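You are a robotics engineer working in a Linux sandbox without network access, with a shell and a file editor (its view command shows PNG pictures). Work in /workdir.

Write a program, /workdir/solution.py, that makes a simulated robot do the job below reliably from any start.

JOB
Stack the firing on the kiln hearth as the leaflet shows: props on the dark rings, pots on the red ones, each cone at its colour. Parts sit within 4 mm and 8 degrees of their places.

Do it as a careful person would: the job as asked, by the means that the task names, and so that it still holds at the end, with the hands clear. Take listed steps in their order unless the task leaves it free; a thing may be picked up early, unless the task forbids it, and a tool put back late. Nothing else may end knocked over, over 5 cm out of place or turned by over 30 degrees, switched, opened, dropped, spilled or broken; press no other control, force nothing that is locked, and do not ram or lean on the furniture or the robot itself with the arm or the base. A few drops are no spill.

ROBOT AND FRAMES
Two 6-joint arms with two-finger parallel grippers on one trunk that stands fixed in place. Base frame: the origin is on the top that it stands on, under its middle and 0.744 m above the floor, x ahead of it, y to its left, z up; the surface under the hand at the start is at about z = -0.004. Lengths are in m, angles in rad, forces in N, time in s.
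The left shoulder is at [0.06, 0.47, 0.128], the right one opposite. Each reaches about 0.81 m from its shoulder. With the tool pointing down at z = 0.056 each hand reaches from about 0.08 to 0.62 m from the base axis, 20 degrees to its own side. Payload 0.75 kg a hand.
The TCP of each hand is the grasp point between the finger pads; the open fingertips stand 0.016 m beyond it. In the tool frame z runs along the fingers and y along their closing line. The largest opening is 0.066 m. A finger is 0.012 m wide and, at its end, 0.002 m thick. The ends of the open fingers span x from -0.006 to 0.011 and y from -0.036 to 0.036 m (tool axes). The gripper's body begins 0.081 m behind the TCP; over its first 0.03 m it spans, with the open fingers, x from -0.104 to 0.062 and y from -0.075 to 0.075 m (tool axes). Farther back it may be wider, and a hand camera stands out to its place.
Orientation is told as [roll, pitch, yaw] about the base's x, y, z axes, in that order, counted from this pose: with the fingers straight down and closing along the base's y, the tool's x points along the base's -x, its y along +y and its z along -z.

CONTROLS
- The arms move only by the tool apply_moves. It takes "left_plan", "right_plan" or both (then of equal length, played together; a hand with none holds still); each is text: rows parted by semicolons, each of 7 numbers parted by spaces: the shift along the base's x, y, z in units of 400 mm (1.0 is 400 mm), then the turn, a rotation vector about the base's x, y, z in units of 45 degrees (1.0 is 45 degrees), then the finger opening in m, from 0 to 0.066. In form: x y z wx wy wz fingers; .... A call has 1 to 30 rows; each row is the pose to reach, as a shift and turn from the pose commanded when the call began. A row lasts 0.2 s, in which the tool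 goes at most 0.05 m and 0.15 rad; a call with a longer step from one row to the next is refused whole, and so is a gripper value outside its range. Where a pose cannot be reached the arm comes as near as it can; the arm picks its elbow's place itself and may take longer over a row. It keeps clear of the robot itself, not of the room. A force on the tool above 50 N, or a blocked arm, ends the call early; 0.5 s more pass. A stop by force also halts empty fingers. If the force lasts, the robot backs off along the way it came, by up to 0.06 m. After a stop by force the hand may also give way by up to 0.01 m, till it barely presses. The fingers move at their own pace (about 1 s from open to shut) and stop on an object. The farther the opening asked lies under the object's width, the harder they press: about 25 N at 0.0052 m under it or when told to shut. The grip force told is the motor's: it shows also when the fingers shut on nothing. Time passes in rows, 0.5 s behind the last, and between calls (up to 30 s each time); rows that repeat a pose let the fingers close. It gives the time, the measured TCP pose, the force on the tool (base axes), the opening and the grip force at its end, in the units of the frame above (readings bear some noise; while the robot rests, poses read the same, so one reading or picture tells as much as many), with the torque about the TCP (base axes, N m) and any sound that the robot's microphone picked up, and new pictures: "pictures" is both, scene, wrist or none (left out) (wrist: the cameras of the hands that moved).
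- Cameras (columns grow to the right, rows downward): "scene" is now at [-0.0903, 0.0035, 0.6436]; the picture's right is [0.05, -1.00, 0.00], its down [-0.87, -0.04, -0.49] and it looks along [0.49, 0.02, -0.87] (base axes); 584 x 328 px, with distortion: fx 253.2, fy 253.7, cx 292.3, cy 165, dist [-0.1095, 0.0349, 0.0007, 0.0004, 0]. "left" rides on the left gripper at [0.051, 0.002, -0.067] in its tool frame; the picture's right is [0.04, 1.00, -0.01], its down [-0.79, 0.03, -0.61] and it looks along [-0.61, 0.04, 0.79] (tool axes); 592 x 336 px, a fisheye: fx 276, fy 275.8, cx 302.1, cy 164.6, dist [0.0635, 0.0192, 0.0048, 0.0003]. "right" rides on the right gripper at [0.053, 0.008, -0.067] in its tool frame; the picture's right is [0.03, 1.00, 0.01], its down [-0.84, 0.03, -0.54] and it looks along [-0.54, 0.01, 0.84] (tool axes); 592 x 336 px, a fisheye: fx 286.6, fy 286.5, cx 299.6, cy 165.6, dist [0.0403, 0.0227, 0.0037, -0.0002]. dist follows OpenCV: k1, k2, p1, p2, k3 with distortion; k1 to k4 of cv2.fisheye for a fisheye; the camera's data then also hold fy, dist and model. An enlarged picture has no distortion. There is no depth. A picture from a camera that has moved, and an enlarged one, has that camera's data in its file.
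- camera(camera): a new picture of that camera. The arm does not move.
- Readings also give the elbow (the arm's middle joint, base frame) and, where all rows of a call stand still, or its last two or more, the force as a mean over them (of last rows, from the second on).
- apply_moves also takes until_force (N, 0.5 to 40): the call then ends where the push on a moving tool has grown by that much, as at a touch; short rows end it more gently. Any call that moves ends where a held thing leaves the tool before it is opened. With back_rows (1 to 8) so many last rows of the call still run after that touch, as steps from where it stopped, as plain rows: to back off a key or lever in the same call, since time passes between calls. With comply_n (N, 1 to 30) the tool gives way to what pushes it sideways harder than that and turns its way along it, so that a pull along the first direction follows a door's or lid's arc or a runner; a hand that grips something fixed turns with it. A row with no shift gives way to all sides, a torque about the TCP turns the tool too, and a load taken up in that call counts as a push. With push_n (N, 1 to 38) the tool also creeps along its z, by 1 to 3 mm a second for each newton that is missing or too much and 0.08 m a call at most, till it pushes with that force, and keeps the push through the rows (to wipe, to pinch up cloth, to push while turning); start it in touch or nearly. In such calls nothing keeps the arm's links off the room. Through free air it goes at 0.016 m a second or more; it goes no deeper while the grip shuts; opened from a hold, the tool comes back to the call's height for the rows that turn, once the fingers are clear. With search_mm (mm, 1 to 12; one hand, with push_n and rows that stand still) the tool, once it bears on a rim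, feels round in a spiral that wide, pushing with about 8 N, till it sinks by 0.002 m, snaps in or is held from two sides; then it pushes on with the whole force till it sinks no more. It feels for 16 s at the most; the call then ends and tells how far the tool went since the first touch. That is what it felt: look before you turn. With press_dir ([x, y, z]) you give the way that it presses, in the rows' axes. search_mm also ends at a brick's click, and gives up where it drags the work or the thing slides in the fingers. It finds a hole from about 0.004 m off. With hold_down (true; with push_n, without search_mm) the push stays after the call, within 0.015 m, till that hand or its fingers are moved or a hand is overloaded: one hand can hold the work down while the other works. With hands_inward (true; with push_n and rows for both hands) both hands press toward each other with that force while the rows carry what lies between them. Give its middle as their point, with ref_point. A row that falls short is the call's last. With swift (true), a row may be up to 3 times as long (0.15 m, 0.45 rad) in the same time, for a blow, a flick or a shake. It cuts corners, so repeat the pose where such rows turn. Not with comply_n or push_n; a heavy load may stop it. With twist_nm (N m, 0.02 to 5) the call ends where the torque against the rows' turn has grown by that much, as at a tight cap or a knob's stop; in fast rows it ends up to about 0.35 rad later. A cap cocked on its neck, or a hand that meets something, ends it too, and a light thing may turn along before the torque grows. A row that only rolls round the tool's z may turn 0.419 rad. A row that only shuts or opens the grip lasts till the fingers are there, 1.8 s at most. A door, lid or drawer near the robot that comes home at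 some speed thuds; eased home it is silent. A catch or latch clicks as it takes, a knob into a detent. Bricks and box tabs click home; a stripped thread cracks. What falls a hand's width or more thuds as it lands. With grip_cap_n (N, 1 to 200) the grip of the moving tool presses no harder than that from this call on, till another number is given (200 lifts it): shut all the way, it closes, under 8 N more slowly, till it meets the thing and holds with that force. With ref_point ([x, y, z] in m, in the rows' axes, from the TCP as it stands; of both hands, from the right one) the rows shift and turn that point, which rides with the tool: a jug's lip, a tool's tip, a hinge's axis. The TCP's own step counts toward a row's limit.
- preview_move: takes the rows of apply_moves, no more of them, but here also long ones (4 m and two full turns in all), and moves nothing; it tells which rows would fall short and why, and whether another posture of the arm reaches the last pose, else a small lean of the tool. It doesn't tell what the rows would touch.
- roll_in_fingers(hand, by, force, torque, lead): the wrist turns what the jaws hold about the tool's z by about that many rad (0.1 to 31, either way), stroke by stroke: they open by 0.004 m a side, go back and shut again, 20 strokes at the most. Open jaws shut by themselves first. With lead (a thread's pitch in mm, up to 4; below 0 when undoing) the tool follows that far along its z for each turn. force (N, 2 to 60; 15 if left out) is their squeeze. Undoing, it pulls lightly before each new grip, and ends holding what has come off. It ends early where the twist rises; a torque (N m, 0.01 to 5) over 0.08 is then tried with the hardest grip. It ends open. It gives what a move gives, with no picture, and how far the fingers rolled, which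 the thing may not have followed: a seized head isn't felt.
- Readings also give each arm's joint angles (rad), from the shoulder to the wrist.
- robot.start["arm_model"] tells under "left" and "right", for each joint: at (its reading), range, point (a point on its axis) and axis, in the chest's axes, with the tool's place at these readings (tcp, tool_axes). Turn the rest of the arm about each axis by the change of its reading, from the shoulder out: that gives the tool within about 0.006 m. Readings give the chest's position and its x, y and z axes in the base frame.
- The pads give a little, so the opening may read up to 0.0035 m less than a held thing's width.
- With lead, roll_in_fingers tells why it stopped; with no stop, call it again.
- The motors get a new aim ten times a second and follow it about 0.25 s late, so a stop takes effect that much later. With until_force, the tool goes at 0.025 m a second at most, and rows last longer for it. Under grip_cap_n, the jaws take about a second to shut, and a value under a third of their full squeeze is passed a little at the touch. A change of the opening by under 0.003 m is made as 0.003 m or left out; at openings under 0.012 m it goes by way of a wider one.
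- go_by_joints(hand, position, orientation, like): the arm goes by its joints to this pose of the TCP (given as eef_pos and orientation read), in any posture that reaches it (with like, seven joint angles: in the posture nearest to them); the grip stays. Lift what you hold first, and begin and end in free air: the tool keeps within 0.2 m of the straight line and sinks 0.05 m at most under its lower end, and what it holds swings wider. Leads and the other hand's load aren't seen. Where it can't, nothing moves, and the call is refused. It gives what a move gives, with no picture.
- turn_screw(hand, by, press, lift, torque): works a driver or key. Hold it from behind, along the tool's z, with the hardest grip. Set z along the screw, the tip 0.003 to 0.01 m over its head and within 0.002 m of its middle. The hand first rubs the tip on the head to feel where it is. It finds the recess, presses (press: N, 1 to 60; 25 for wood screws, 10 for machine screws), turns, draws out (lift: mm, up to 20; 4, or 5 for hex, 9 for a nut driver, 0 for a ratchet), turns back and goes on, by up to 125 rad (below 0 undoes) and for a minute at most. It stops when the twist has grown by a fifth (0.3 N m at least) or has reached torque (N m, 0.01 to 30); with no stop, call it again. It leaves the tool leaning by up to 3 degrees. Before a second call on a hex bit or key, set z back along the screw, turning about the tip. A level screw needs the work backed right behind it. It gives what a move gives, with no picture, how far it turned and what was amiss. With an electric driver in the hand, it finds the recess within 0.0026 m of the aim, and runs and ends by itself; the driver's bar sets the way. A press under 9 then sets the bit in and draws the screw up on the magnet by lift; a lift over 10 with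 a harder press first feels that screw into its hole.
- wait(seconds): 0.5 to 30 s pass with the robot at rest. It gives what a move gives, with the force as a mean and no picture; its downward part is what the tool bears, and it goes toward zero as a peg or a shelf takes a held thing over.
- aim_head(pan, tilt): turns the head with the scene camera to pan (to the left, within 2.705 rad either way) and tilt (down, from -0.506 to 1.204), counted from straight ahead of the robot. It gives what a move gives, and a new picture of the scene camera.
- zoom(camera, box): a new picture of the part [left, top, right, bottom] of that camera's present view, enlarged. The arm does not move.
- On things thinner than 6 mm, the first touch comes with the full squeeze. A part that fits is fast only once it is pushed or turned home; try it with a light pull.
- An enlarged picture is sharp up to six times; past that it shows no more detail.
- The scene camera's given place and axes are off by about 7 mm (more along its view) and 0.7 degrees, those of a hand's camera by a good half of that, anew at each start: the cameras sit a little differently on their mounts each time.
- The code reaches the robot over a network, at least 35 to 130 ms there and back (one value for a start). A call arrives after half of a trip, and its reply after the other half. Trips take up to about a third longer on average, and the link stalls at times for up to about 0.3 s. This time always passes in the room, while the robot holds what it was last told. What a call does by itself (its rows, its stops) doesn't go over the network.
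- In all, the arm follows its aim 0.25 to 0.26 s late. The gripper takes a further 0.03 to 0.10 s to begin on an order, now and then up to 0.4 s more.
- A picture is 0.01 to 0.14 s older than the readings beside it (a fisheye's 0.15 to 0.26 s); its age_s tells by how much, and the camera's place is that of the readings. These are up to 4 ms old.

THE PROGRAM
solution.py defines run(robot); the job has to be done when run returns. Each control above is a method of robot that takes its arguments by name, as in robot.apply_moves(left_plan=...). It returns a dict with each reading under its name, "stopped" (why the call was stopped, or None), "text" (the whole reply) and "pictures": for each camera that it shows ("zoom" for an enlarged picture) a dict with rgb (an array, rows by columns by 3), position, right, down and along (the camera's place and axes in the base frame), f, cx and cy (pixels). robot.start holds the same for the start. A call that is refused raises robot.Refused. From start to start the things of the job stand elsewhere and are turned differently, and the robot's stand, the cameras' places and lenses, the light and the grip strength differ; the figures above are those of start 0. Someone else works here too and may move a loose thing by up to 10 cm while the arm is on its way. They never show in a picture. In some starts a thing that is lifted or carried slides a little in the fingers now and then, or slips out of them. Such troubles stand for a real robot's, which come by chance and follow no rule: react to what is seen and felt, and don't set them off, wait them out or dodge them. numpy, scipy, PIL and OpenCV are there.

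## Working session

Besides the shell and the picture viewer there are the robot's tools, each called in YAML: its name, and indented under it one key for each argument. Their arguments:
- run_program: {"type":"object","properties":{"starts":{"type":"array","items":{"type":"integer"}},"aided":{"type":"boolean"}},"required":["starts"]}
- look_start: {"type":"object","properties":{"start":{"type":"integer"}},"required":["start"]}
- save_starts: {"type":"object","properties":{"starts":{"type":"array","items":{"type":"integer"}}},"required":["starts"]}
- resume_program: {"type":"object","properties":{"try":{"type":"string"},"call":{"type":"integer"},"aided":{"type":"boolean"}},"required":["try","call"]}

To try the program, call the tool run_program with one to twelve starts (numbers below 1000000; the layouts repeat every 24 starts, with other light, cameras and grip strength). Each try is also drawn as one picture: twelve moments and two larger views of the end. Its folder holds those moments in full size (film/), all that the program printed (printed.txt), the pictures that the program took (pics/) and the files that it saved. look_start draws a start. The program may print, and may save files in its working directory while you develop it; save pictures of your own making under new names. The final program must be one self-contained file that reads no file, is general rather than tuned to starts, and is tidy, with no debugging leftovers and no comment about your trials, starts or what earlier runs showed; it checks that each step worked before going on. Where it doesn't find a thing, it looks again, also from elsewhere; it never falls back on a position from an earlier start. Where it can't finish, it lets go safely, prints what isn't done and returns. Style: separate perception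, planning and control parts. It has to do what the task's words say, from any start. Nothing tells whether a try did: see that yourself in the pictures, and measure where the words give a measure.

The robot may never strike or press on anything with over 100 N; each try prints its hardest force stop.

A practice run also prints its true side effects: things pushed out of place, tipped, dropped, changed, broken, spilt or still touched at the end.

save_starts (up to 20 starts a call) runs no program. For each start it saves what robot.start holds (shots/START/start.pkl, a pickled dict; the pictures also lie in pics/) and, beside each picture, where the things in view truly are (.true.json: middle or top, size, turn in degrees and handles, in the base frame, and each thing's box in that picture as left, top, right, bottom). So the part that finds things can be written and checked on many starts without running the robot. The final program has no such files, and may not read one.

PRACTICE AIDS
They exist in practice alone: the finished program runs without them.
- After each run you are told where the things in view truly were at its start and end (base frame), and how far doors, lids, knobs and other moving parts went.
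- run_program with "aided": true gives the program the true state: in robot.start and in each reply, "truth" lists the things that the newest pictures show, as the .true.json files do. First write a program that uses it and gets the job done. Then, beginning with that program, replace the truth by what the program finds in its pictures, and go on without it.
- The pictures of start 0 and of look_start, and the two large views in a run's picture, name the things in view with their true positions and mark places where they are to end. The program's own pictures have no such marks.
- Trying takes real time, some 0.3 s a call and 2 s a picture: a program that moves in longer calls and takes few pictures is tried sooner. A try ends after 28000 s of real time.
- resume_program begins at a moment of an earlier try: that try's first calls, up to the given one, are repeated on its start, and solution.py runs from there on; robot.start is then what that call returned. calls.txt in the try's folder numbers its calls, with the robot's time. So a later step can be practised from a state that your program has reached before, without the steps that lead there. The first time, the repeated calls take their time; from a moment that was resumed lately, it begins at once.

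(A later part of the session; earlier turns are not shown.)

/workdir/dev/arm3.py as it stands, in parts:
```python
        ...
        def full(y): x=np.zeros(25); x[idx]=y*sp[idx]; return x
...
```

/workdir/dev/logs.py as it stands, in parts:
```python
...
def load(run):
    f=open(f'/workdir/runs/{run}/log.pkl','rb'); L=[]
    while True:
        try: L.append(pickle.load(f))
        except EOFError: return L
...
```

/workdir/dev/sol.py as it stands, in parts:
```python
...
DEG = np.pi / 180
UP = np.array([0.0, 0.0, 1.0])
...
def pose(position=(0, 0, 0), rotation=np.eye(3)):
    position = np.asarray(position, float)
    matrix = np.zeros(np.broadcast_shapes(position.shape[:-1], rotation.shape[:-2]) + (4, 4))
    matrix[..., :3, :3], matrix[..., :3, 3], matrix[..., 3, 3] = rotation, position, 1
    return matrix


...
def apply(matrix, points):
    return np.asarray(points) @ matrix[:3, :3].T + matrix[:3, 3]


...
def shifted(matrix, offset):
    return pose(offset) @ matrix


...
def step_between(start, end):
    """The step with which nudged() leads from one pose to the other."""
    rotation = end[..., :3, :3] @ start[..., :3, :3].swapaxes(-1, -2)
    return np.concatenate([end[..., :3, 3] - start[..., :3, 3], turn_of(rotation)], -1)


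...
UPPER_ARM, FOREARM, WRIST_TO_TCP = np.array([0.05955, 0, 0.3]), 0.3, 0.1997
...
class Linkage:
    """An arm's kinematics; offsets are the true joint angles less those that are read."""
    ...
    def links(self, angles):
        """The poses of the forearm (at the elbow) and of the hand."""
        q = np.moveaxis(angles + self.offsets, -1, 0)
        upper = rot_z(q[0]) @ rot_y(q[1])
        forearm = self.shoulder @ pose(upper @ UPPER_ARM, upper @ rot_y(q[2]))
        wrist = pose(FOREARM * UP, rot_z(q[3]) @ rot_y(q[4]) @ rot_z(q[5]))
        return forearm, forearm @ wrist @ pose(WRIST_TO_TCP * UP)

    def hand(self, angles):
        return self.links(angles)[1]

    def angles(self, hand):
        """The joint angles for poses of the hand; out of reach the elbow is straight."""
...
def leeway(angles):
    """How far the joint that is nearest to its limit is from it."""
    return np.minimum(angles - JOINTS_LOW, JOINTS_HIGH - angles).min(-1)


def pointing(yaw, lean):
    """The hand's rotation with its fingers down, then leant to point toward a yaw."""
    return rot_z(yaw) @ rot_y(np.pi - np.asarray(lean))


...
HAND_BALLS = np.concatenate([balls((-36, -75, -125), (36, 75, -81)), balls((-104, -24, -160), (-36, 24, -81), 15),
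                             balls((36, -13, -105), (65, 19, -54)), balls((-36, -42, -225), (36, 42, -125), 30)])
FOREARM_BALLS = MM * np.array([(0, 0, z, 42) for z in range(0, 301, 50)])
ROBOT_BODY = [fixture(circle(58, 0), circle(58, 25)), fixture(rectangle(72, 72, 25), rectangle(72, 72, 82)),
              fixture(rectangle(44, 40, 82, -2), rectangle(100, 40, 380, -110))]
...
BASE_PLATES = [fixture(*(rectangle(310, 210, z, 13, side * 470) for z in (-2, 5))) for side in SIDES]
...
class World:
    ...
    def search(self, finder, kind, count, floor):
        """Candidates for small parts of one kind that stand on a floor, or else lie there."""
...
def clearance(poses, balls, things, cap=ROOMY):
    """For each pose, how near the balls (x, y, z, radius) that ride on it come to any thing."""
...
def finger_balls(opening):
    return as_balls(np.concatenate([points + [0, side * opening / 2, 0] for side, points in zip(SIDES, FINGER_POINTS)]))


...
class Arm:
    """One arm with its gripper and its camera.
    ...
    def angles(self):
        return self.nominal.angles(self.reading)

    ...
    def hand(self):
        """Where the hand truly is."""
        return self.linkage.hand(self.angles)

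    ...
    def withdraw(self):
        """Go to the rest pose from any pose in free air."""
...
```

```bash
cd /workdir && cat src/20_vision.py src/10_shapes.py src/11_parts.py
```

```text
# ======================================================================================
# Perception: pictures, and shapes fitted to their edges
# ======================================================================================

def colour_features(rgb):
    """Log brightness and two colour differences, which shadows hardly change."""
    log = np.log(np.asarray(rgb, np.float32) + 14)
    return log @ np.float32([[0.3, 1, 0.5], [0.55, -1, 0.5], [0.15, 0, -1]])


class View:
    """A picture without distortion, and the pose of its camera (x right, y down, z ahead)."""

    def __init__(self, rgb, focal, centre, camera):
        self.rgb, self.focal, self.centre, self.camera = rgb, focal, np.array(centre), camera
        self.size = np.array(rgb.shape[1::-1])
        self.features = colour_features(rgb)
        self.smooth = cv2.GaussianBlur(rgb.astype(np.float32), (0, 0), 0.7)
        self.edge_maps = {}

    def edges(self, shrink):
        if shrink not in self.edge_maps:
            self.edge_maps[shrink] = EdgeMap(self.features, shrink)
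        return self.edge_maps[shrink]

    def pixels(self, local):
        """Where points, given in the camera's frame, appear."""
        return local[..., :2] / np.maximum(local[..., 2:], 1e-4) * self.focal + self.centre

    def project(self, points):
        return self.pixels(apply(inverse(self.camera), points))

    def contains(self, pixels, border=2):
        return ((pixels >= border) & (pixels <= self.size - 1 - border)).all(-1)

    def on_level(self, pixels, z):
        """The points at a height that pixels show."""
        rays = (pixels - self.centre) / self.focal @ self.camera[:3, :2].T + self.camera[:3, 2]
        return self.camera[:3, 3] + rays * (z - self.camera[2, 3]) / rays[..., 2:]

    def sample(self, pixels):
        grid = np.float32(pixels).reshape(len(pixels), -1, 2)
        values = cv2.remap(self.smooth, grid, None, cv2.INTER_LINEAR, borderMode=cv2.BORDER_REPLICATE)
        return values.reshape(pixels.shape[:-1] + (3,))


def hidden(points, shape, placement, slack=0.8 * MM):
    """Which points lie behind a shape; points and placement are in the camera's frame."""
    result = np.zeros(len(points), bool)
    middle = apply(placement, shape.middle)
    near = np.flatnonzero(length(np.cross(unit(points), middle)) < 1.1 * shape.extent)
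    if len(near) == 0:
        return result
    a, b, c = np.moveaxis(apply(placement, shape.triangles), 1, 0)
    normals = np.cross(b - a, c - a)
    offsets = (normals * a).sum(1)
    front = offsets < 0
    a, b, c, normals, offsets = a[front], b[front], c[front], normals[front], offsets[front]
    rays = points[near] * (1 - slack / length(points[near]))[:, None]
    inside = rays @ normals.T < offsets
    for start, end in ((a, b), (b, c), (c, a)):
        inside &= rays @ np.cross(start, end).T <= 0
    result[near] = inside.any(1)
    return result


class Outline:
    """The edge samples of a shape that a view should show, and where it does show them."""

    def __init__(self, view, shape, placement, screens=(), limit=320):
        """placement, and the (shape, placement) pairs in screens, are in the camera's frame."""
        chosen = shape.outline(inverse(placement)[:3, 3])
        everything = max(len(chosen), 1)
        local = apply(placement, shape.points[chosen])
        chosen = chosen[(local[:, 2] > 0.01) & view.contains(view.pixels(local))]
        in_frame = len(chosen) / everything
        if len(chosen) > limit:
            chosen = chosen[np.linspace(0, len(chosen) - 1, limit).astype(int)]
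        chosen = chosen[~hidden(apply(placement, shape.points[chosen]), shape, placement)]
        unscreened = max(len(chosen), 1)
        for screen in screens:
            chosen = chosen[~hidden(apply(placement, shape.points[chosen]), *screen)]
        self.view, self.points = view, shape.points[chosen]
        self.exposure = in_frame * len(chosen) / unscreened
        local = apply(placement, self.points)
        self.expected = view.pixels(local)
        tangents = shape.tangents[chosen]
        self.along = unit(view.pixels(apply(placement, self.points + 0.1 * MM * tangents)) - self.expected)
        self.across = self.along[:, ::-1] * [1, -1]
        breadth = np.cross(tangents, shape.normals[chosen, 0]) * shape.widths[chosen, None]
        beside = view.pixels(apply(placement, self.points + breadth)) - self.expected
        self.widths = np.abs((beside * self.across).sum(1))
        self.seen, self.weights = self.expected, np.zeros(len(chosen))

    def match(self, reach):
        """Look for each sample's edge or line up to so many pixels to either side."""
        if len(self.points) == 0:
            return self
        step = 0.5 if reach < 8 else 1.0
        is_line = self.widths > 0
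        gaps = np.round(np.where(is_line, np.maximum(1.6, 0.9 * self.widths), 1.0) / step).astype(int)
        span = int(reach / step) + 1
        offsets = np.arange(-span - gaps.max(), span + gaps.max() + 1) * step
        middle = self.expected[:, None] + offsets[:, None] * self.across[:, None]
        profile = sum(self.view.sample(middle + side * self.along[:, None]) for side in (-1.5, 0, 1.5)) / 3
        rows = np.arange(len(profile))[:, None]
        columns = np.arange(2 * span + 1) + gaps.max()
        here, before, after = (profile[rows, columns + side * gaps[:, None]] for side in (0, -1, 1))
        level = here.mean(1, keepdims=True) + 14
        mix = np.float32([[0.3, 1, 0.5], [0.55, -1, 0.5], [0.15, 0, -1]])
        border = length((after - before) / level @ mix)
        ridge = length((after + before - 2 * here) / level @ mix) / 2 - 0.3 * border
        strength = np.where(is_line[:, None], ridge, border)
        left, peak, right = strength[:, :-2], strength[:, 1:-1], strength[:, 2:]
        places = offsets[columns][1:-1]
        merit = np.sqrt(np.clip(peak, 0, 0.4)) * np.exp(-0.7 * (places / reach) ** 2)
        merit *= (peak >= left) & (peak > right)
        best = (rows[:, 0], merit.argmax(1))
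        bend = np.minimum(left[best] - 2 * peak[best] + right[best], -1e-6)
        found = places[best[1]] + step * np.clip(0.5 * (left[best] - right[best]) / bend, -1, 1)
        self.seen = self.expected + found[:, None] * self.across
        self.weights = np.clip((peak[best] - 0.025) / 0.06, 0, 1) * (merit[best] > 0)
        return self

    def leap(self, reach):
        """Look for the outline as a whole, up to so many pixels away."""
        if self.exposure > 0.4 and len(self.points) > 20:
            scores, shifts = self.view.edges(3).slide(self, reach)
            self.seen = self.expected + shifts[np.unravel_index(scores.argmax(), scores.shape)]
            self.weights[:] = np.clip(np.linalg.eigvalsh(np.cov(self.expected.T))[0] / 100, 0, 1)
        return self

    def misses(self, placement):
        """How far, in pixels, each sample lies from its edge at a placement."""
        return ((self.view.pixels(apply(placement, self.points)) - self.seen) * self.across).sum(1)

    def support(self, placement, tolerance=1.5):
        """The share of the samples that lie on an edge."""
        if len(self.points) < 12:
            return 0.0
        return float(np.mean((np.abs(self.misses(placement)) < tolerance) * np.minimum(2 * self.weights, 1)))


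def adjust(outlines, placements, values, spread, softness, rounds=3):
    """Robust least squares for values, whose prior is zero with the given spread.

    placements(values) gives one placement for each outline."""
    values, spread = np.array(values, float), np.asarray(spread, float)
    weights = np.concatenate([outline.weights for outline in outlines])

    def misses(trial):
        return np.concatenate([o.misses(p) for o, p in zip(outlines, placements(trial))])

    for _ in range(rounds):
        now = misses(values)
        slopes = np.stack([(misses(values + 1e-3 * row) - now) / 1e-3 for row in np.diag(spread)], 1)
        trust = weights / (1 + (now / softness) ** 2) ** 2 / (2 * softness) ** 2
        curvature = slopes.T @ (slopes * trust[:, None]) + np.eye(len(values))
        values -= spread * np.linalg.solve(curvature, slopes.T @ (trust * now) + values / spread)
    return values


def fit(targets, placements, spread, reaches):
    """Fit values so that shapes lie on the edges in views; targets holds (view, shape, screens)."""
    values = np.zeros(len(spread))
    for reach in reaches:
        outlines = [Outline(view, shape, placement, screens).match(reach)
                    for (view, shape, screens), placement in zip(targets, placements(values))]
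        values = adjust(outlines, placements, values, spread, max(0.4 * reach, 0.8))
    return values


def merge(views, camera, focal, low, high):
    """Join views taken from one place into that of a camera turned as given."""
    size = tuple(np.round((np.array(high) - low) * focal).astype(int))
    centre = -np.array(low) * focal
    lens = np.array([[focal, 0, centre[0]], [0, focal, centre[1]], [0, 0, 1]])
    total, share = np.zeros(size[::-1] + (3,), np.float32), np.zeros(size[::-1], np.float32)
    for view in views:
        own = np.array([[view.focal, 0, view.centre[0]], [0, view.focal, view.centre[1]], [0, 0, 1]])
        warp = lens @ camera[:3, :3].T @ view.camera[:3, :3] @ inverse(own)
        ramps = [np.minimum(np.arange(n), np.arange(n)[::-1]) for n in view.size[::-1]]
        weight = cv2.warpPerspective(np.float32(np.outer(*ramps)), warp, size)
        total += weight[..., None] * cv2.warpPerspective(view.rgb, warp, size, flags=cv2.INTER_CUBIC,
                                                         borderMode=cv2.BORDER_REPLICATE)
        share += weight
    return View(np.uint8(total / np.maximum(share, 1e-6)[..., None] + 0.5), focal, centre, camera)


class EdgeMap:
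    """A shrunken view's edge strength by direction, for sliding outlines over it."""

    DIRECTIONS = 12

    def __init__(self, features, shrink):
        self.shrink = shrink
        small = cv2.resize(features, None, fx=1 / shrink, fy=1 / shrink, interpolation=cv2.INTER_AREA)
        small = cv2.GaussianBlur(small, (0, 0), 0.6)
        dx, dy = (cv2.Scharr(small, cv2.CV_32F, *order, scale=1 / 16) for order in ((1, 0), (0, 1)))
        xx, xy, yy = (np.einsum('ijk,ijk->ij', a, b) for a, b in ((dx, dx), (dx, dy), (dy, dy)))
        maps = []
        for angle in np.arange(self.DIRECTIONS) * np.pi / self.DIRECTIONS:
            c, s = float(np.cos(angle)), float(np.sin(angle))
            across = c * c * xx + 2 * c * s * xy + s * s * yy
            strength = np.maximum(np.sqrt(np.abs(across)) - 2.5 * np.sqrt(np.abs(xx + yy - across)) - 0.01, 0)
            strength = cv2.dilate(strength / (strength + 0.07), np.ones((3, 3)))
            maps.append(np.uint8(255 * cv2.GaussianBlur(strength, (0, 0), 0.7)))
        self.maps = np.array(maps)

    def slide(self, outline, reach):
        """The outline's score for every shift up to reach pixels, and those shifts."""
        span = int(np.ceil(reach / self.shrink))
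        steps = np.arange(-span, span + 1) * self.shrink
        scores = np.zeros((len(steps), len(steps)), np.float32)
        angles = np.arctan2(outline.across[:, 1], outline.across[:, 0])
        directions = np.round(angles * self.DIRECTIONS / np.pi).astype(int) % self.DIRECTIONS
        corners = np.round((outline.expected + 0.5) / self.shrink - 0.5).astype(int) - span
        for direction, (u, v) in zip(directions, corners):
            patch = self.maps[direction, max(v, 0):v + len(steps), max(u, 0):u + len(steps)]
            scores[max(-v, 0):, max(-u, 0):][:patch.shape[0], :patch.shape[1]] += patch
        return scores / 255 / max(len(corners), 20), np.dstack(np.meshgrid(steps, steps))
# ======================================================================================
# Shapes: what the things look like (drawn in millimetres at their nominal size)
# ======================================================================================

class Shape:
    """A polygon mesh, with sample points on every edge that a camera may see."""

    def __init__(self, faces, marks=(), plain=(), scale=1.0, spacing=2.0):
        """faces: convex polygons, anticlockwise from outside; plain: polygons whose edges
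        are not looked for; marks: (closed path, outward normal, line width or 0 for a border)."""
        size = scale * MM
        polygons = [np.array(p, float) for p in list(faces) + list(plain)]
        self.triangles = size * np.array(
            [[p[0], p[i], p[i + 1]] for p in polygons for i in range(1, len(p) - 1)])
        sides = np.cross(self.triangles[:, 1] - self.triangles[:, 0],
                         self.triangles[:, 2] - self.triangles[:, 0])
        self.skin = scatter(self.triangles, length(sides), 300)
        self.triangles = self.triangles[length(sides) > 1e-10]
        corners = self.triangles.reshape(-1, 3)
        hull = ConvexHull(corners)
        self.hull, self.planes = corners[hull.vertices], np.unique(hull.equations.round(5), axis=0)
        self.middle = (corners.min(0) + corners.max(0)) / 2
        self.half = np.ptp(corners, axis=0) / 2
        self.extent = length(corners - self.middle).max()
        self.radius = length(corners[:, :2]).max()
        self.height = corners[:, 2].max()
        rows = []
        for a, b, first, second, crease, width in self._edges(polygons[:len(faces)], marks):
            count = max(1, round(length(b - a) / spacing))
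            rows += [np.r_[(a + (b - a) * (i + 0.5) / count) * size, unit(b - a),
                           first, second, crease, width * size] for i in range(count)]
        rows = np.array(rows).reshape(-1, 14)
        self.points, self.tangents = rows[:, 0:3], rows[:, 3:6]
        self.normals = rows[:, 6:12].reshape(-1, 2, 3)
        self.crease, self.widths = rows[:, 12] > 0, rows[:, 13]

    @staticmethod
    def _edges(faces, marks):
        shared = {}
        for face in faces:
            following = np.roll(face, -1, 0)
            normal = unit(np.cross(face, following).sum(0))
            for a, b in zip(face, following):
                if length(b - a) > 1e-6:
                    key = frozenset((tuple(np.round(a, 5)), tuple(np.round(b, 5))))
                    shared.setdefault(key, (a, b, []))[2].append(normal)
        for a, b, normals in shared.values():
            sharp = normals[0] @ normals[-1] < np.cos(50 * DEG)
            yield a, b, normals[0], normals[-1], sharp, 0.0
        for path, normal, width in marks:
            for a, b, n in zip(path, np.roll(path, -1, 0), np.broadcast_to(normal, path.shape)):
                yield a, b, n, n, True, width

    def outline(self, eye):
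        """Indices of the edge samples that face an eye, given in the shape's frame."""
        facing = np.einsum('nkj,nj->nk', self.normals, eye - self.points) > 0
        return np.flatnonzero(np.where(self.crease, facing.any(1), facing[:, 0] != facing[:, 1]))

    def sides(self):
        """The outward normal of each side that the shape can rest on, the likeliest first."""
        centre, normals = self.skin.mean(0), self.planes[:, :3]
        heights = -normals @ centre - self.planes[:, 3]
        order = heights.argsort()
        return normals[order][self.distance(centre + normals * heights[:, None])[order] < 0.5 * MM]

    def resting(self, rotations, point, z):
        """Poses in which the shape, turned as given, has its middle over a point and touches a level."""
        places = point[:2] - (rotations @ self.middle)[:, :2]
        return pose(np.c_[places, z - (rotations[:, 2] @ self.hull.T).min(1)], rotations)

    def distance(self, points):
        """About how far points, given in the shape's frame, lie outside its hull."""
        return (points @ self.planes[:, :3].T + self.planes[:, 3]).max(-1)


def scatter(triangles, areas, count):
    """Points spread evenly over triangles."""
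    steps = np.arange(count) + 0.5
    a, b, c = np.moveaxis(triangles[np.searchsorted(np.cumsum(areas) / areas.sum(), steps / count)], 1, 0)
    outward, sideways = np.sqrt(steps * 0.7549 % 1)[:, None], (steps * 0.5698 % 1)[:, None]
    return a + outward * (b - a + sideways * (c - b))


def circle(radius, z, x=0.0, y=0.0, count=28):
    angles = all_round(count)
    return np.c_[x + radius * np.cos(angles), y + radius * np.sin(angles), np.full(count, z)]


def trapezium(depth, back, front, z, x=0.0, y=0.0):
    """Four corners, 'back' wide at the low end of x and 'front' wide at the high end."""
    return np.array([[x - depth / 2, y - back / 2, z], [x + depth / 2, y - front / 2, z],
                     [x + depth / 2, y + front / 2, z], [x - depth / 2, y + back / 2, z]])


def rectangle(size_x, size_y, z, x=0.0, y=0.0):
    return trapezium(size_x, size_y, size_y, z, x, y)


def walls(lower, upper):
    return list(np.stack([lower, np.roll(lower, -1, 0), np.roll(upper, -1, 0), upper], 1))


def block(lower, upper):
    return walls(lower, upper) + [lower[::-1], upper]


def lathe(profile):
    rings = [circle(radius, z) for radius, z in profile]
    return [face for lower, upper in zip(rings, rings[1:]) for face in walls(lower, upper)]


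def pierced(outer, holes, axis):
    """A level four-cornered face cut into convex pieces around a row of holes along an axis."""
    outer, holes = np.roll(outer, -axis, 0), [np.roll(hole, -axis, 0) for hole in holes]
    low = [outer[0]] + [corner for hole in holes for corner in hole[[0, 1]]] + [outer[1]]
    high = [outer[3]] + [corner for hole in holes for corner in hole[[3, 2]]] + [outer[2]]
    pieces = [[low[i], low[i + 1], high[i + 1], high[i]] for i in range(0, len(low), 2)]
    for row, order in ((low, 1), (high, -1)):
        rim = np.array(row)
        rim[:, 1 - axis] = row[0][1 - axis]
        pieces += [[rim[i], rim[i + 1], row[i + 1], row[i]][::order] for i in range(len(row) - 1)]
    return pieces
# The hearth and the shelves have x toward their single dark ring.
PROP_SPOTS = [(-102, 44), (-102, -44), (102, 0)]
CUP_SPOTS = [(-38, 36), (38, 36), (-38, -36), (38, -36)]
VASE_SPOTS = [(-63, 0), (63, 0)]
JAR_SPOT, HOLDER_SPOT = (74, 0), (-80, 0)
SOCKET_SPOTS = [(0, 34), (0, 0), (0, -34)]
HEARTH_TOP, SHELF_TOP, HOLDER_TOP, SOCKET_FLOOR, TAB_X = 45, 9, 13, 7.3, 13.65
SHORT_PROP, TALL_PROP, JAR_TOP, LID_PLUG = 50, 66, 38, 7
PAINT = 1.6
LEAFLET_LEAN = 30 * DEG


def rings(spots, radius, z):
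    return [(circle(radius, z, x, y, 40), UP, PAINT) for x, y in spots]


def hearth_shape(scale):
    rim, top = rectangle(290.8, 170.6, HEARTH_TOP - 0.5), rectangle(289.8, 169.6, HEARTH_TOP)
    marks = rings(PROP_SPOTS, 14.6, HEARTH_TOP) + rings(CUP_SPOTS, 23, HEARTH_TOP)
    faces = walls(rim - 8 * UP, rim) + walls(rim, top) + [top]
    return Shape(faces, marks, block(rectangle(298, 178, 0), rim - 8 * UP), scale, 6)


def shelf_shape(marks, scale):
    top = rectangle(240, 125, SHELF_TOP)
    slots = [rectangle(24, 44, SHELF_TOP, x) for x in (-27, 27)]
    inside = pierced(top, slots, 0) + [face for slot in slots for face in walls(slot, slot * [1, 1, 0])]
    borders = [(path, UP, 0) for path in slots + [top]]
    return Shape(block(top * [1, 1, 0], top)[:-1], marks + borders, inside, scale, 5)


def beige_shelf_shape(scale):
    return shelf_shape(rings(PROP_SPOTS, 14.6, SHELF_TOP) + rings(VASE_SPOTS, 20, SHELF_TOP), scale)


def grey_shelf_shape(scale):
    frame = (rectangle(40, 110, SHELF_TOP, *HOLDER_SPOT), UP, PAINT)
    return shelf_shape(rings([JAR_SPOT], 26, SHELF_TOP) + [frame], scale)


def prop_shape(height):
    return lambda scale: Shape(lathe([(0, 0), (13, 0.5), (13, height - 0.9), (5.8, height), (5.8, 1)]),
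                               scale=scale)


def pot_shape(foot, profile, hollow):
    """A pot whose glaze begins at the first point of its profile."""
    glaze = circle(profile[0][0] + 0.05, profile[0][1])
    mark = (glaze, unit(unit(glaze * [1, 1, 0]) - 0.3 * UP), 0)
    return lambda scale: Shape(lathe([(0, 0), (foot, 0)] + profile), [mark],
                               lathe(profile[-1:] + hollow), scale, 2.5)


cup_shape = pot_shape(16.1, [(18.7, 6), (21, 13.3), (22, 40), (18.5, 40), (18.3, 14)], [(13, 6), (0, 6)])
jar_shape = pot_shape(21, [(23.2, 5.6), (24.8, 10), (25, 38), (21, 38), (21, 10)], [(16, 6), (0, 6)])
vase_shape = pot_shape(14.6, [(17.5, 6.8), (18.8, 11.3), (19, 30), (11.1, 44.5), (10.3, 51.4), (13, 56),
                              (11.3, 58), (7, 48)], [(7, 8), (0, 8)])


def lid_shape(scale):
    return Shape(lathe([(0, LID_PLUG), (25, LID_PLUG), (25, 10), (7, 14), (8.2, 22), (6, 27), (0, 27)]),
                 plain=lathe([(0, 0), (19, 0), (19, LID_PLUG)]), scale=scale)


def holder_shape(scale):
    top = rectangle(36, 106, HOLDER_TOP)
    mouths, floors = ([trapezium(19.6, 21.6, 14.7, z, *spot) for spot in SOCKET_SPOTS[::-1]]
                      for z in (HOLDER_TOP, SOCKET_FLOOR))
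    tabs = [rectangle(5.2, 16.1, HOLDER_TOP, TAB_X, y) for _, y in SOCKET_SPOTS]
    borders = [(path, UP, 0) for path in [top] + mouths + floors + tabs]
    return Shape(block(top * [1, 1, 0], top)[:-1], borders, pierced(top, mouths, 1), scale)


def cone_shape(scale):
    def triangle(back, front, half, z):
        return np.array([[back, -half, z], [front, 0, z], [back, half, z]])

    foot = block(trapezium(18, 20, 13, 1.8), trapezium(18, 20, 13, 16.2))
    spike = block(triangle(-7.5, 8, 8.55, 16.2), triangle(5, 8.55, 2.05, 60))
    chamfer = block(trapezium(14.4, 15.6, 10, 0), trapezium(18, 20, 13, 1.8))
    return Shape(foot + spike, plain=chamfer, scale=scale, spacing=1.2)


def leaflet_shape(width):
    """The leaflet's board, which leans back toward its own +y."""
    slope = np.array([0, np.sin(LEAFLET_LEAN), np.cos(LEAFLET_LEAN)])
    face = np.array([[side * width / 2, 0, 0] + rise * slope
                     for side, rise in ((-1, 0), (1, 0), (1, 330), (-1, 330))])
    return Shape([], [(face, np.cross([1, 0, 0], slope), 0)], block(face + [0, 80, 0], face), spacing=4)
```

```bash
cd /workdir && cat dev/debug.py dev/drop.py build.py ed.py n.sh; ls; ls runs 2>/dev/null | tail -5
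```

```text
# ---- development hooks (not part of the final program) ----
import pickle as _pk, time as _tm, traceback as _tb
np.set_printoptions(precision=2, suppress=True, linewidth=220)
class _D: job = None; n = 0; t = 0; notes = None; log = None; truth = None; k = 0; replay = False; pic = 0
def note(*a):
    print('[%d t%.0f c%.0f]' % (_D.n, _D.t, _tm.process_time()), *a, file=_D.notes, flush=True)
def _strip(r):
    r = dict(r); r['pictures'] = {c: {k: v for k, v in p.items() if k != 'rgb'} for c, p in (r.get('pictures') or {}).items()}; return r
def _snap():
    j = _D.job; w = j and j.world
    if not w: return None
    return dict(scale=w.scale, white=w.white, backdrop=w.backdrop, hearth=w.hearth.pose, leaflet=(w.leaflet.shape.half[0] * 2000, w.leaflet.pose),
                parts=[(p.kind.name, p.pose, p.score) for p in w.parts], rack=[(p.kind.name, p.pose) for p in w.rack], head=j.head.pose,
                arms=[dict(shoulder=a.linkage.shoulder, offsets=a.linkage.offsets, mount=a.mount, white=a.white, state=_strip(a.state)) for a in j.arms])
class _Rec:
    def __init__(s, r): s.r = r; s.start = r.start; s.Refused = r.Refused; _pk.dump((0, 'start', {}, _strip(r.start), None), _D.log)
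    def __getattr__(s, name):
        def call(**k):
            _D.n += 1; r = getattr(s.r, name)(**k); _D.t = r.get('t', _D.t)
            if r.get('truth'): _D.truth = r['truth']
            if name == 'zoom': _D.pic = _D.n
            _pk.dump((_D.n, name, k, _strip(r), _snap() if name == 'zoom' else None), _D.log); _D.log.flush()
            extra = [l for l in r['text'].split('\n') if name != 'zoom' and name != 'camera' and not l.startswith(('t:', 'left_', 'right_', 'chest', 'head')) and 'joints allow' not in l and 'stops so far' not in l]
            if r.get('stopped') or extra: note('  !!', r.get('stopped'), str(extra)[:200])
            return r
        return call
def _hook(owner, name, after=None, before=None):
    glob = isinstance(owner, dict); f = owner[name] if glob else getattr(owner, name)
    def g(*a, **k):
        b = before(*a, **k) if before else None
        r = f(*a, **k)
        if after: after(r, b, *a, **k)
        return r
    if glob: owner[name] = g
    else: setattr(owner, name, g)
def _st(a, b): s = step_between(a, b); return '%s %s' % ((s[:3] * 1000).round(1), (s[3:] / DEG).round(1))
def _draw(f, things):
    v = f.view
    if v.size[0] > 700: return
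    if not hasattr(v, 'im'): v.im = v.rgb[..., ::-1].copy()
    for t in things:
        o = f.outline(t).match(2.5); m = np.abs(o.misses(f.to_camera @ t.pose))
        for p, e, w in zip(o.expected, m, o.weights): cv2.circle(v.im, tuple(np.round(p * 16).astype(int)), 10, (0, 255, 0) if e < 1.5 and w > 0.3 else (0, 0, 255), -1, cv2.LINE_AA, 4)
    cv2.putText(v.im, str(_D.pic), (5, 20), 0, 0.7, (255, 255, 0), 2); cv2.imwrite('o%04d.jpg' % _D.pic, v.im, [1, 88])
def _pp(T): return '%s yaw %.0f tilt %.0f' % ((T[:3, 3] * 1000).round(1), yaw_of(T) / DEG, tilt_of(T) / DEG)
_hook(Finder, 'near', lambda r, b, f, g, *a, **k: f.white is None and not k and f.view.size[0] < 700 and (note('  near', r.kind.name, '%.2f' % r.score, _st(g[0].pose, r.pose)), _draw(f, [r])))
_hook(Finder, 'held', lambda r, b, f, t, h: (note('  held', r.kind.name, '%.2f' % r.score, _st(t.pose, r.pose)), _draw(f, [r])))
_hook(World, 'revise', lambda r, b, w, v, parts: [_draw(Finder(v, None, w.besides(p)), [p]) for p in parts])
_hook(Finder, 'displacement', lambda r, b, f, th, pv, *a, **k: (note('  base', th[0].kind.name, '%.2f' % r[1], _st(pose(pv), r[0] @ pose(pv))), _draw(f, [replace(t, pose=r[0] @ t.pose) for t in th])))
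_hook(globals(), 'locate_camera', lambda r, b, v, *a: note('  cam %.2f' % r[1], _st(v.camera, r[0])))
_hook(globals(), 'locate_mount', lambda r, b, v, m, o: note('  mount', None if r is None else (apply(inverse(r), PINCH) - apply(inverse(m), PINCH)) * 1000))
def _cal(r, b, w, arms, S, M):
    note('calibrated scale %.4f -> %.4f' % (w.scale, r[2]), 'hearth', _pp(r[1]))
    for a, (l, m) in zip(arms, r[0]):
        e = np.array([step_between(l.hand(s.angles), r[1] @ pose(s.camera[:3, 3] * r[2] / w.scale, s.camera[:3, :3]) @ inverse(m)) for s in S[a]]) * 1000
        note(' ', a.name, len(e), 'off', l.offsets * 1000, 'base', _st(a.nominal.shoulder, l.shoulder), 'pinch', (apply(inverse(m), PINCH) - apply(inverse(a.mount), PINCH)) * 1000, 'res', length(e[:, :3]).round(1), length(e[:, 3:]).round(0))
_hook(globals(), 'calibrate', _cal)
_hook(Arm, 'glide', lambda r, b, a, goal, *x, **k: note('    glide %.0fmm' % (1000 * length(b[:3, 3] - a.linkage.hand(goal)[:3, 3])), ((a.hand - a.linkage.hand(goal))[:3, 3] * 1000).round(1), 'at', (a.hand[:3, 3] * 1000).round(), 'gap %.1f' % (a.gap * 1000)), lambda a, *x, **k: a.hand)
def _steer0(a, p, t, w, *x): _D.st = [(p, t, w)]; _shift(None, None, a, None)
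def _shift(r, b, a, o):
    p, t, w = _D.st[0]; e = t - apply(a.hand, p); _D.st.append('%.1f/%.1f' % (e @ w * 1000, 1000 * length(e - e @ w * w)))
_hook(Arm, 'shift', _shift)
_hook(Arm, 'steer', lambda r, b, *a: note('  steer', *_D.st[1:]), _steer0)
_hook(Arm, 'spread', lambda r, b, a, o: note('  spread %.1f -> %.1f force %.0f' % (o * 1000, a.gap * 1000, a.state[a.name + '_grip_force']), _st(b, a.hand)), lambda a, o: a.hand)
_hook(Handler, 'carry_out', None, lambda j, m: note('MOVE', m.part.kind.name, m.arm.name, 'seat' if m.seat else 'ASIDE', 'cost %.1f' % m.cost, 'lean %.0f' % (np.arctan2(-m.grip[2, 0], -m.grip[2, 2]) / DEG), 'from', _pp(m.part.pose), 'to', _pp(m.goal)))
_hook(Job, 'review', lambda r, b, j, parts: note('REVIEW', *['%s %s %.2f %s;' % (p.kind.name, '' if p in j.world.parts else 'LOST', p.score, ''.join('%.1f/%.1f' % (j.world.misfit(s)[0] * 1000, j.world.misfit(s)[1] / DEG) for s in j.world.seats if j.world.occupant(s) is p)) for p in parts]))
_hook(Handler, 'inspect', lambda r, b, h, g, base: setattr(_D, 'aim', r))
_hook(Handler, 'let_go', None, lambda h, g: setattr(_D, 'rel', (h.part, (h.arm.hand @ inverse(h.grip))[:3, 3], g[:3, 3], getattr(_D, 'aim', g)[:3, 3])))
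_hook(Job, 'check', lambda r, b, j, m=None: m and note('PUT', m.kind.name.split()[-1], int(m not in j.world.loose()), *['%.2f' % v for p in (_D.rel[1], _D.rel[3], m.pose[:3, 3]) for v in (p - _D.rel[2]) * 1000]))
_hook(Job, 'take_stock', lambda r, b, j: note('STOCK missing', [k.name for k in j.world.missing()], 'new', [(p.kind.name, _pp(p.pose), round(p.score, 2)) for p in j.world.parts if p not in b]), lambda j: list(j.world.parts))
_hook(globals(), 'has_stirred', lambda r, b, t, *a: r and note('STIRRED', t.kind.name, _pp(t.pose)))
_hook(World, 'forget', lambda r, b, w, p: note('FORGET', p.kind.name, _pp(p.pose)))
_hook(World, 'read_tabs', lambda r, b, w, v, h: note('TABS', [s.kind.name for s in w.steps[-1]]))
_hook(Handler, 'scout', lambda r, b, h, hand: note('SCOUT', h.arm.name, _pp(hand), 'new', [(p.kind.name, _pp(p.pose), round(p.score, 2)) for p in h.world.parts if p not in b]), lambda h, hand: list(h.world.parts))
_hook(Job, '__init__', lambda r, b, j, robot: setattr(_D, 'job', j))
_hook(World, '__init__', lambda r, b, w, v: note('WORLD missing', [k.name for k in w.missing()]))
_hook(Trouble, '__init__', lambda r, b, t, m: note('TROUBLE', m))
_run = run
def run(robot):
    _D.notes = open('notes.txt', 'w'); _D.log = open('log.pkl', 'wb')
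    try: _run(_Rec(robot))
    except Exception: note(_tb.format_exc()); print('CRASH', _tb.format_exc()[-300:])
    finally:
        _pk.dump((_D.n, 'end', {}, {}, _snap()), _D.log); _D.log.close(); note('END'); print('calls', _D.n, 'cpu %.0f' % _tm.process_time())
# ---- practice only: let go of parts on purpose to exercise the recovery ----
class _X: rng = np.random.default_rng(int(_tm.time() * 1000) % 100000); armed = False; done = []; P = 0.5; KINDS = None
def _arm_drop(h, goal, base):
    k = h.part.kind
    _X.armed = (k not in SHELVES if _X.KINDS is None else k in _X.KINDS) and not h.part.fallen and _X.done.count(k) < (k.count + 1) // 2 and _X.rng.random() < _X.P and h; _X.rows = _X.rng.integers(5, 9)
_hook(Handler, 'place', None, _arm_drop)
_hook(Handler, 'inspect', None, lambda *a: setattr(_X, 'armed', False))
_send = Arm.send
def _send2(a, rows):
    if not _X.armed: return _send(a, rows)
    if len(rows) < _X.rows + 1: _X.rows = max(_X.rows - len(rows), 3); return _send(a, rows)
    h, _X.armed = _X.armed, False; _X.done.append(h.part.kind)
    hands = a.nominal.hand(np.array(rows[:_X.rows + 1])); steps = step_between(a.command, hands); o = np.zeros(len(steps)); o[-3:] = min(a.gap + 0.008, 0.066)
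    a.state = a.robot.apply_moves(**{a.name + '_plan': '; '.join(' '.join('%.6f' % v for v in r) for r in np.c_[steps[:, :3] / 0.4, steps[:, 3:] / (45 * DEG), o])}); a.command = hands[-1]
    note('DROP', h.part.kind.name, _pp(a.hand @ inverse(h.grip))); a.spread(0); raise Trouble('dropped on purpose')
Arm.send = _send2
import glob,sys
src='\n\n'.join(open(f).read().rstrip('\n')+'\n' for f in sorted(glob.glob('/workdir/src/*.py')))
open('/workdir/dev/sol.py','w').write(src)
if sys.argv[1:]!=['-']:
    open('/workdir/solution.py','w').write(src+''.join('\n\n'+open(f).read() for f in sys.argv[1:]))
def sub(f,a,b,n=1):
    p='/workdir/'+f; s=open(p).read(); assert s.count(a)==n,(f,s.count(a),a[:60]); open(p,'w').write(s.replace(a,b))
def between(f,a,z,b):
    """replace from the start of a up to (not including) z"""
    p='/workdir/'+f; s=open(p).read(); assert s.count(a)==1,(f,s.count(a),a); i=s.index(a); j=s.index(z,i+len(a)) if z else len(s); open(p,'w').write(s[:i]+b+s[j:])
#!/bin/bash
# n.sh run from to
awk -v a=$2 -v b=$3 '{n=substr($1,2)+0} n>=a && n<=b' /workdir/runs/$1/notes.txt | sed -E 's/ t[0-9]+ c[0-9]+\]/]/; s/ +/ /g' | cut -c1-${4:-170}
build.py
dev
ed.py
mont.py
n.sh
pics
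runs
shots
solution.py
src
start0
018_start9
019_start11
019_start5
019_start6
019_start8
```

```bash
cd /workdir; grep -h "meet the robot" runs/019_*/notes.txt | cut -c1-330 | head -5
```

```text
[884 t1360 c160]   !! None ["right hand out of reach, approached as far as the arm can: row 3 (row 3: the arm would meet the robot's body; short by 0.009 m and 0.0 rad)"]
[886 t1361 c160]   !! None ["right hand out of reach, approached as far as the arm can: row 1 (row 1: the arm would meet the robot's body; short by 0.014 m and 0.0 rad)"]
[782 t1215 c144]   !! None ["right hand out of reach, approached as far as the arm can: row 2 (row 2: the arm would meet the robot's body; short by 0.005 m and 0.0 rad)"]
[783 t1216 c144]   !! None ["right hand out of reach, approached as far as the arm can: row 2 (row 2: the arm would meet the robot's body; short by 0.005 m and 0.0 rad)"]
[805 t1245 c147]   !! None ["right hand out of reach, approached as far as the arm can: row 2 (row 2: the arm would meet the robot's body; short by 0.005 m and 0.0 rad)"]
```

```bash
cd /workdir && cat > dev/prev.py <<'EOF'
import pickle as _pk
def run(robot):
    arms=[Arm(robot,'left',1),Arm(robot,'right',-1)]
    for a in arms: a.withdraw()
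    a=arms[1]; rng=np.random.default_rng(0); out=[]
    zs=np.array([0.22,0.18,0.15,0.12,0.10,0.08,0.06,0.045,0.03,0.015])
    while len(out)<500:
        x,y=rng.uniform(-0.1,0.4),rng.uniform(-0.64,0.12); yaw=rng.uniform(-np.pi,np.pi); lean=rng.uniform(-56,56)*DEG
        H=pose([(x,y,z) for z in zs],pointing(yaw,lean)); q=a.nominal.angles(H)
        if leeway(q).min()<0.0: continue
        c=clearance(H,HAND_BALLS,ROBOT_BODY,0.2)
        if c.min()>0.07 or c[0]<0.0: continue
        path=a.nominal.hand(np.linspace(a.angles,q[0],7)[1:-1])
        steps=step_between(a.command,np.r_[path,H])
        rows=np.c_[steps[:,:3]/0.4,steps[:,3:]/(45*DEG),np.full(len(steps),0.05)]
        plan='; '.join(' '.join('%.6f'%v for v in r) for r in rows)
        try: t=robot.preview_move(right_plan=plan)['text']
        except robot.Refused as e: t='REFUSED '+str(e)
        out.append((H,t))
    _pk.dump(out,open('prev.pkl','wb'))
EOF
python3 build.py dev/prev.py
```

```text
(no output)
```

run_program:
  starts: [0]
  aided: true

```text
start 0: the program ran to its end; ended at 34 s after 502 calls; force stops 0; side effects: none; picture: runs/020_start0/film.png
truly, at the start (base frame, m): short prop middle [0.198, 0.061, 0.02], turned 98.0 degrees; short prop middle [0.236, 0.036, 0.02], turned -59.0 degrees; short prop middle [0.118, 0.022, 0.02], turned -133.0 degrees; tall prop middle [0.442, -0.166, 0.028], turned -154.0 degrees; tall prop middle [0.474, -0.128, 0.028], turned -32.0 degrees; tall prop middle [0.099, -0.026, 0.028], turned -21.0 degrees; beige kiln shelf middle [0.278, 0.381, 0.014], turned -83.0 degrees; grey kiln shelf middle [0.434, 0.373, 0.014], turned -83.0 degrees; tasting cup middle [0.503, -0.066, 0.015], turned 156.0 degrees; tasting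 cup middle [0.534, -0.202, 0.015], turned 167.0 degrees; tasting cup middle [0.068, -0.137, 0.015], turned 74.0 degrees; tasting cup middle [0.25, -0.086, 0.015], turned 20.0 degrees; bud vase middle [0.157, 0.332, 0.023], turned -69.0 degrees; bud vase middle [0.503, -0.336, 0.023], turned -155.0 degrees; salt jar middle [0.355, -0.283, 0.014], turned 102.0 degrees; salt jar lid middle [0.294, -0.169, 0.009], turned 72.0 degrees
truly, at the end (base frame, m): short prop middle [0.198, 0.061, 0.02], turned 98.0 degrees; short prop middle [0.236, 0.036, 0.02], turned -59.0 degrees; short prop middle [0.118, 0.022, 0.02], turned -133.0 degrees; tall prop middle [0.442, -0.166, 0.028], turned -154.0 degrees; tall prop middle [0.474, -0.128, 0.028], turned -32.0 degrees; tall prop middle [0.099, -0.026, 0.028], turned -21.0 degrees; beige kiln shelf middle [0.278, 0.381, 0.014], turned -83.0 degrees; grey kiln shelf middle [0.434, 0.373, 0.014], turned -83.0 degrees; tasting cup middle [0.503, -0.066, 0.015], turned 156.0 degrees; tasting cup middle [0.534, -0.202, 0.015], turned 167.0 degrees; tasting cup middle [0.068, -0.137, 0.015], turned 74.0 degrees; tasting cup middle [0.25, -0.086, 0.015], turned 20.0 degrees; bud vase middle [0.157, 0.332, 0.023], turned -69.0 degrees; bud vase middle [0.503, -0.336, 0.023], turned -155.0 degrees; salt jar middle [0.355, -0.283, 0.014], turned 102.0 degrees; salt jar lid middle [0.294, -0.169, 0.009], turned 72.0 degrees
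```

```bash
cd /workdir && ls runs/020_start0 && python3 -c "
import pickle
o=pickle.load(open('runs/020_start0/prev.pkl','rb'))
print(len(o), sum('meet' in t for H,t in o), sum('REFUSED' in t for H,t in o))
n=0
for H,t in o:
    if 'meet' in t and n<4: print(t[:700]); print('--'); n+=1
print([t[:200] for H,t in o if 'meet' not in t][:3])
"
```

```text
calls.txt
film
film.png
pics
prev.pkl
printed.txt
solution.py
500 147 0
right hand would fall short: row 9, 10, 11, 12, 13, 14, 15 (row 9: the arm would meet the robot's body; short by 0.008 m and 0.0 rad; no clear posture reaches the last pose from here)
--
right hand would fall short: row 13, 14, 15 (row 13: the arm would meet the robot's body; short by 0.009 m and 0.0 rad; no clear posture reaches the last pose from here; it does with the tool turned by [0.14, -0.07, -0.209] rad about the base axes)
--
right hand would fall short: row 7, 8, 9, 10, 11, 12, 13, 14, 15 (row 7: the arm would meet the robot's body; short by 0.004 m and 0.0 rad; no clear posture reaches the last pose from here)
--
right hand would fall short: row 12, 13, 14, 15 (row 12: the arm would meet the robot's body; short by 0.008 m and 0.0 rad; no clear posture reaches the last pose from here; it does with the tool turned by [-0.227, -0.14, 0.017] rad about the base axes)
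--
['every row is in reach', 'every row is in reach', 'every row is in reach']
```

```bash
cd /workdir/dev && cat > t18.py <<'EOF'
from sol import *
import pickle,re
np.set_printoptions(precision=0,suppress=True,linewidth=200)
o=pickle.load(open('../runs/020_start0/prev.pkl','rb'))
L=Linkage(pose((0.06,-0.47,0.128)))
free=[];hit=[]
for H,t in o:
    m=re.search(r"\(row (\d+): the arm would meet the robot's body; short by ([\d.]+) m and ([\d.]+)",t)
    if m:
        r=int(m[1])-6
        if r>=1 and float(m[3])<0.02:
            hit.append(shifted(H[r],float(m[2])*UP)); free+=list(H[:r])
    elif 'every row' in t: free+=list(H)
free,hit=np.array(free),np.array(hit)
if __name__=='__main__':
    print(len(free),len(hit))
    def cl(H):
        fa=L.links(L.angles(H))[0]
        return np.array([[clearance(H,HAND_BALLS,g,0.2),clearance(H,finger_balls(0.05),g,0.2),clearance(fa,FOREARM_BALLS,g,0.2)] for g in (ROBOT_BODY[:3],ROBOT_BODY[3:],BASE_PLATES)])*1000
    c=cl(hit); f=cl(free)
    m=c[:2].min((0,1)); print(np.sort(m))
    for i in np.argsort(-m)[:25]: print(hit[i][:3,3]*1000,apply(hit[i],-WRIST_TO_TCP*UP)*1000,(hit[i][:3,0]*10),c[...,i].ravel())
    print(np.percentile(f[:2].min((0,1)),[0,1,5,10,25,50]))
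EOF
python3 t18.py
```

```text
3346 144
[-38. -32. -30. -25. -25. -19. -18. -18. -18. -18. -17. -17. -16. -16. -16. -14. -13. -12. -12. -11. -11. -11. -11. -10. -10. -10. -10. -10. -10.  -9.  -9.  -8.  -8.  -8.  -8.  -8.  -8.  -8.  -8.
  -7.  -7.  -7.  -7.  -5.  -4.  -4.  -4.  -4.  -3.  -3.  -3.  -3.  -3.  -2.  -2.  -1.  -1.  -1.  -1.  -1.  -1.  -1.  -1.  -0.  -0.  -0.   0.   0.   0.   0.   1.   1.   1.   2.   2.   2.   2.   2.
   2.   2.   3.   4.   4.   4.   5.   5.   5.   5.   5.   6.   6.   6.   6.   6.   7.   7.   7.   7.   8.   8.   8.   8.   8.   8.   8.   9.   9.  10.  10.  11.  11.  11.  11.  12.  12.  12.  12.
  14.  15.  15.  15.  15.  18.  18.  19.  19.  19.  20.  20.  20.  20.  20.  21.  21.  21.  22.  23.  23.  23.  24.  25.  29.  30.  32.]
[ 224. -493.   53.] [ 235. -614.  211.] [-1.  8.  6.] [200. 200. 200.  32.  35.  74.  50.  35. 164.]
[ 202. -466.   98.] [ 263. -413.  280.] [-7. -6.  4.] [200. 200. 200.  30.  33.  94. 125.  78. 200.]
[  40. -385.  205.] [ 196. -388.  330.] [ 6. -0. -8.] [200. 200. 200.  29.  29. 128. 184. 184. 200.]
[ 135. -365.  100.] [ 262. -316.  246.] [-7. -3.  7.] [200. 200. 200.  39.  25.  97.  84.  83. 199.]
[ 197. -331.   55.] [ 254. -482.  172.] [-2.  5.  8.] [200. 200. 200.  24.  32.  52.  43.  40. 125.]
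[ 182. -349.   35.] [ 162. -301.  228.] [ 4. -9.  3.] [174. 200. 200.  23.  32.  60.  86.  15. 181.]
[ 191. -456.  103.] [ 243. -308.  226.] [ 2.  6. -8.] [200. 200. 200.  35.  23.  90.  81.  82. 179.]
[  -2. -321.   45.] [ -54. -304.  237.] [-9.  3. -3.] [173. 191. 200.  23.  29.  68.  73.  23. 190.]
[  93. -388.  199.] [ 209. -470.  339.] [ 6. -4. -7.] [200. 200. 200.  31.  22. 137. 186. 177. 200.]
[ 176. -494.  105.] [ 268. -452.  277.] [ 8.  4. -5.] [200. 200. 200.  31.  21.  92. 114.  82. 200.]
[ 134. -365.   95.] [ 291. -341.  216.] [-6. -1.  8.] [200. 200. 200.  49.  21.  85.  75.  79. 169.]
[ 208. -541.   67.] [ 263. -470.  245.] [ 5.  7. -5.] [200. 200. 200.  21.  31.  74.  81.  44. 198.]
[  81. -323.   57.] [ 214. -287.  202.] [-7. -2.  7.] [185. 200. 200.  35.  20.  76.  49.  40. 155.]
[  32. -346.  106.] [ -24. -290.  289.] [-7.  6. -4.] [181. 200. 200.  27.  20.  87. 124.  83. 200.]
[ 126. -315.   19.] [  43. -262.  193.] [ 7. -5.  5.] [148. 196. 166.  20.  25.  56.  67.  18. 146.]
[ 186. -619.   25.] [ 212. -549.  210.] [ 3.  9. -4.] [200. 200. 200.  20.  31.  45.  46.  20. 163.]
[ 227. -451.   80.] [ 228. -603.  210.] [-0.  6.  8.] [200. 200. 200.  20.  31.  63.  49.  64. 163.]
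[ 123. -633.   25.] [ 188. -608.  212.] [ 9.  3. -3.] [200. 200. 200.  19.  29.  47.  48.  21. 165.]
[   4. -300.   41.] [ 136. -280.  189.] [-7. -1.  7.] [160. 176. 200.  19.  26.  55.  55.  33. 142.]
[ 168. -382.   99.] [ 174. -330.  292.] [ 1. 10. -3.] [200. 200. 200.  21.  19.  90. 128.  77. 200.]
[  30. -583.  108.] [ -28. -653.  286.] [-6. -7. -5.] [200. 200. 200.  28.  18.  84. 121.  85. 200.]
[ 206. -584.   27.] [ 206. -555.  225.] [ 0. 10. -1.] [200. 200. 200.  18.  31.  52.  64.  11. 178.]
[ 214. -549.   81.] [ 247. -408.  219.] [ 2.  7. -7.] [200. 200. 200.  15.  30.  52.  67.  59. 172.]
[ 180. -524.  105.] [ 247. -496.  291.] [-9. -4.  4.] [200. 200. 200.  18.  15.  89. 137.  85. 200.]
[ -56. -382.  108.] [  14. -242.  232.] [-3. -6.  8.] [148. 200. 164.  18.  15.  73.  79.  92. 185.]
[-38. -12.   2.  10.  27.  49.]
```

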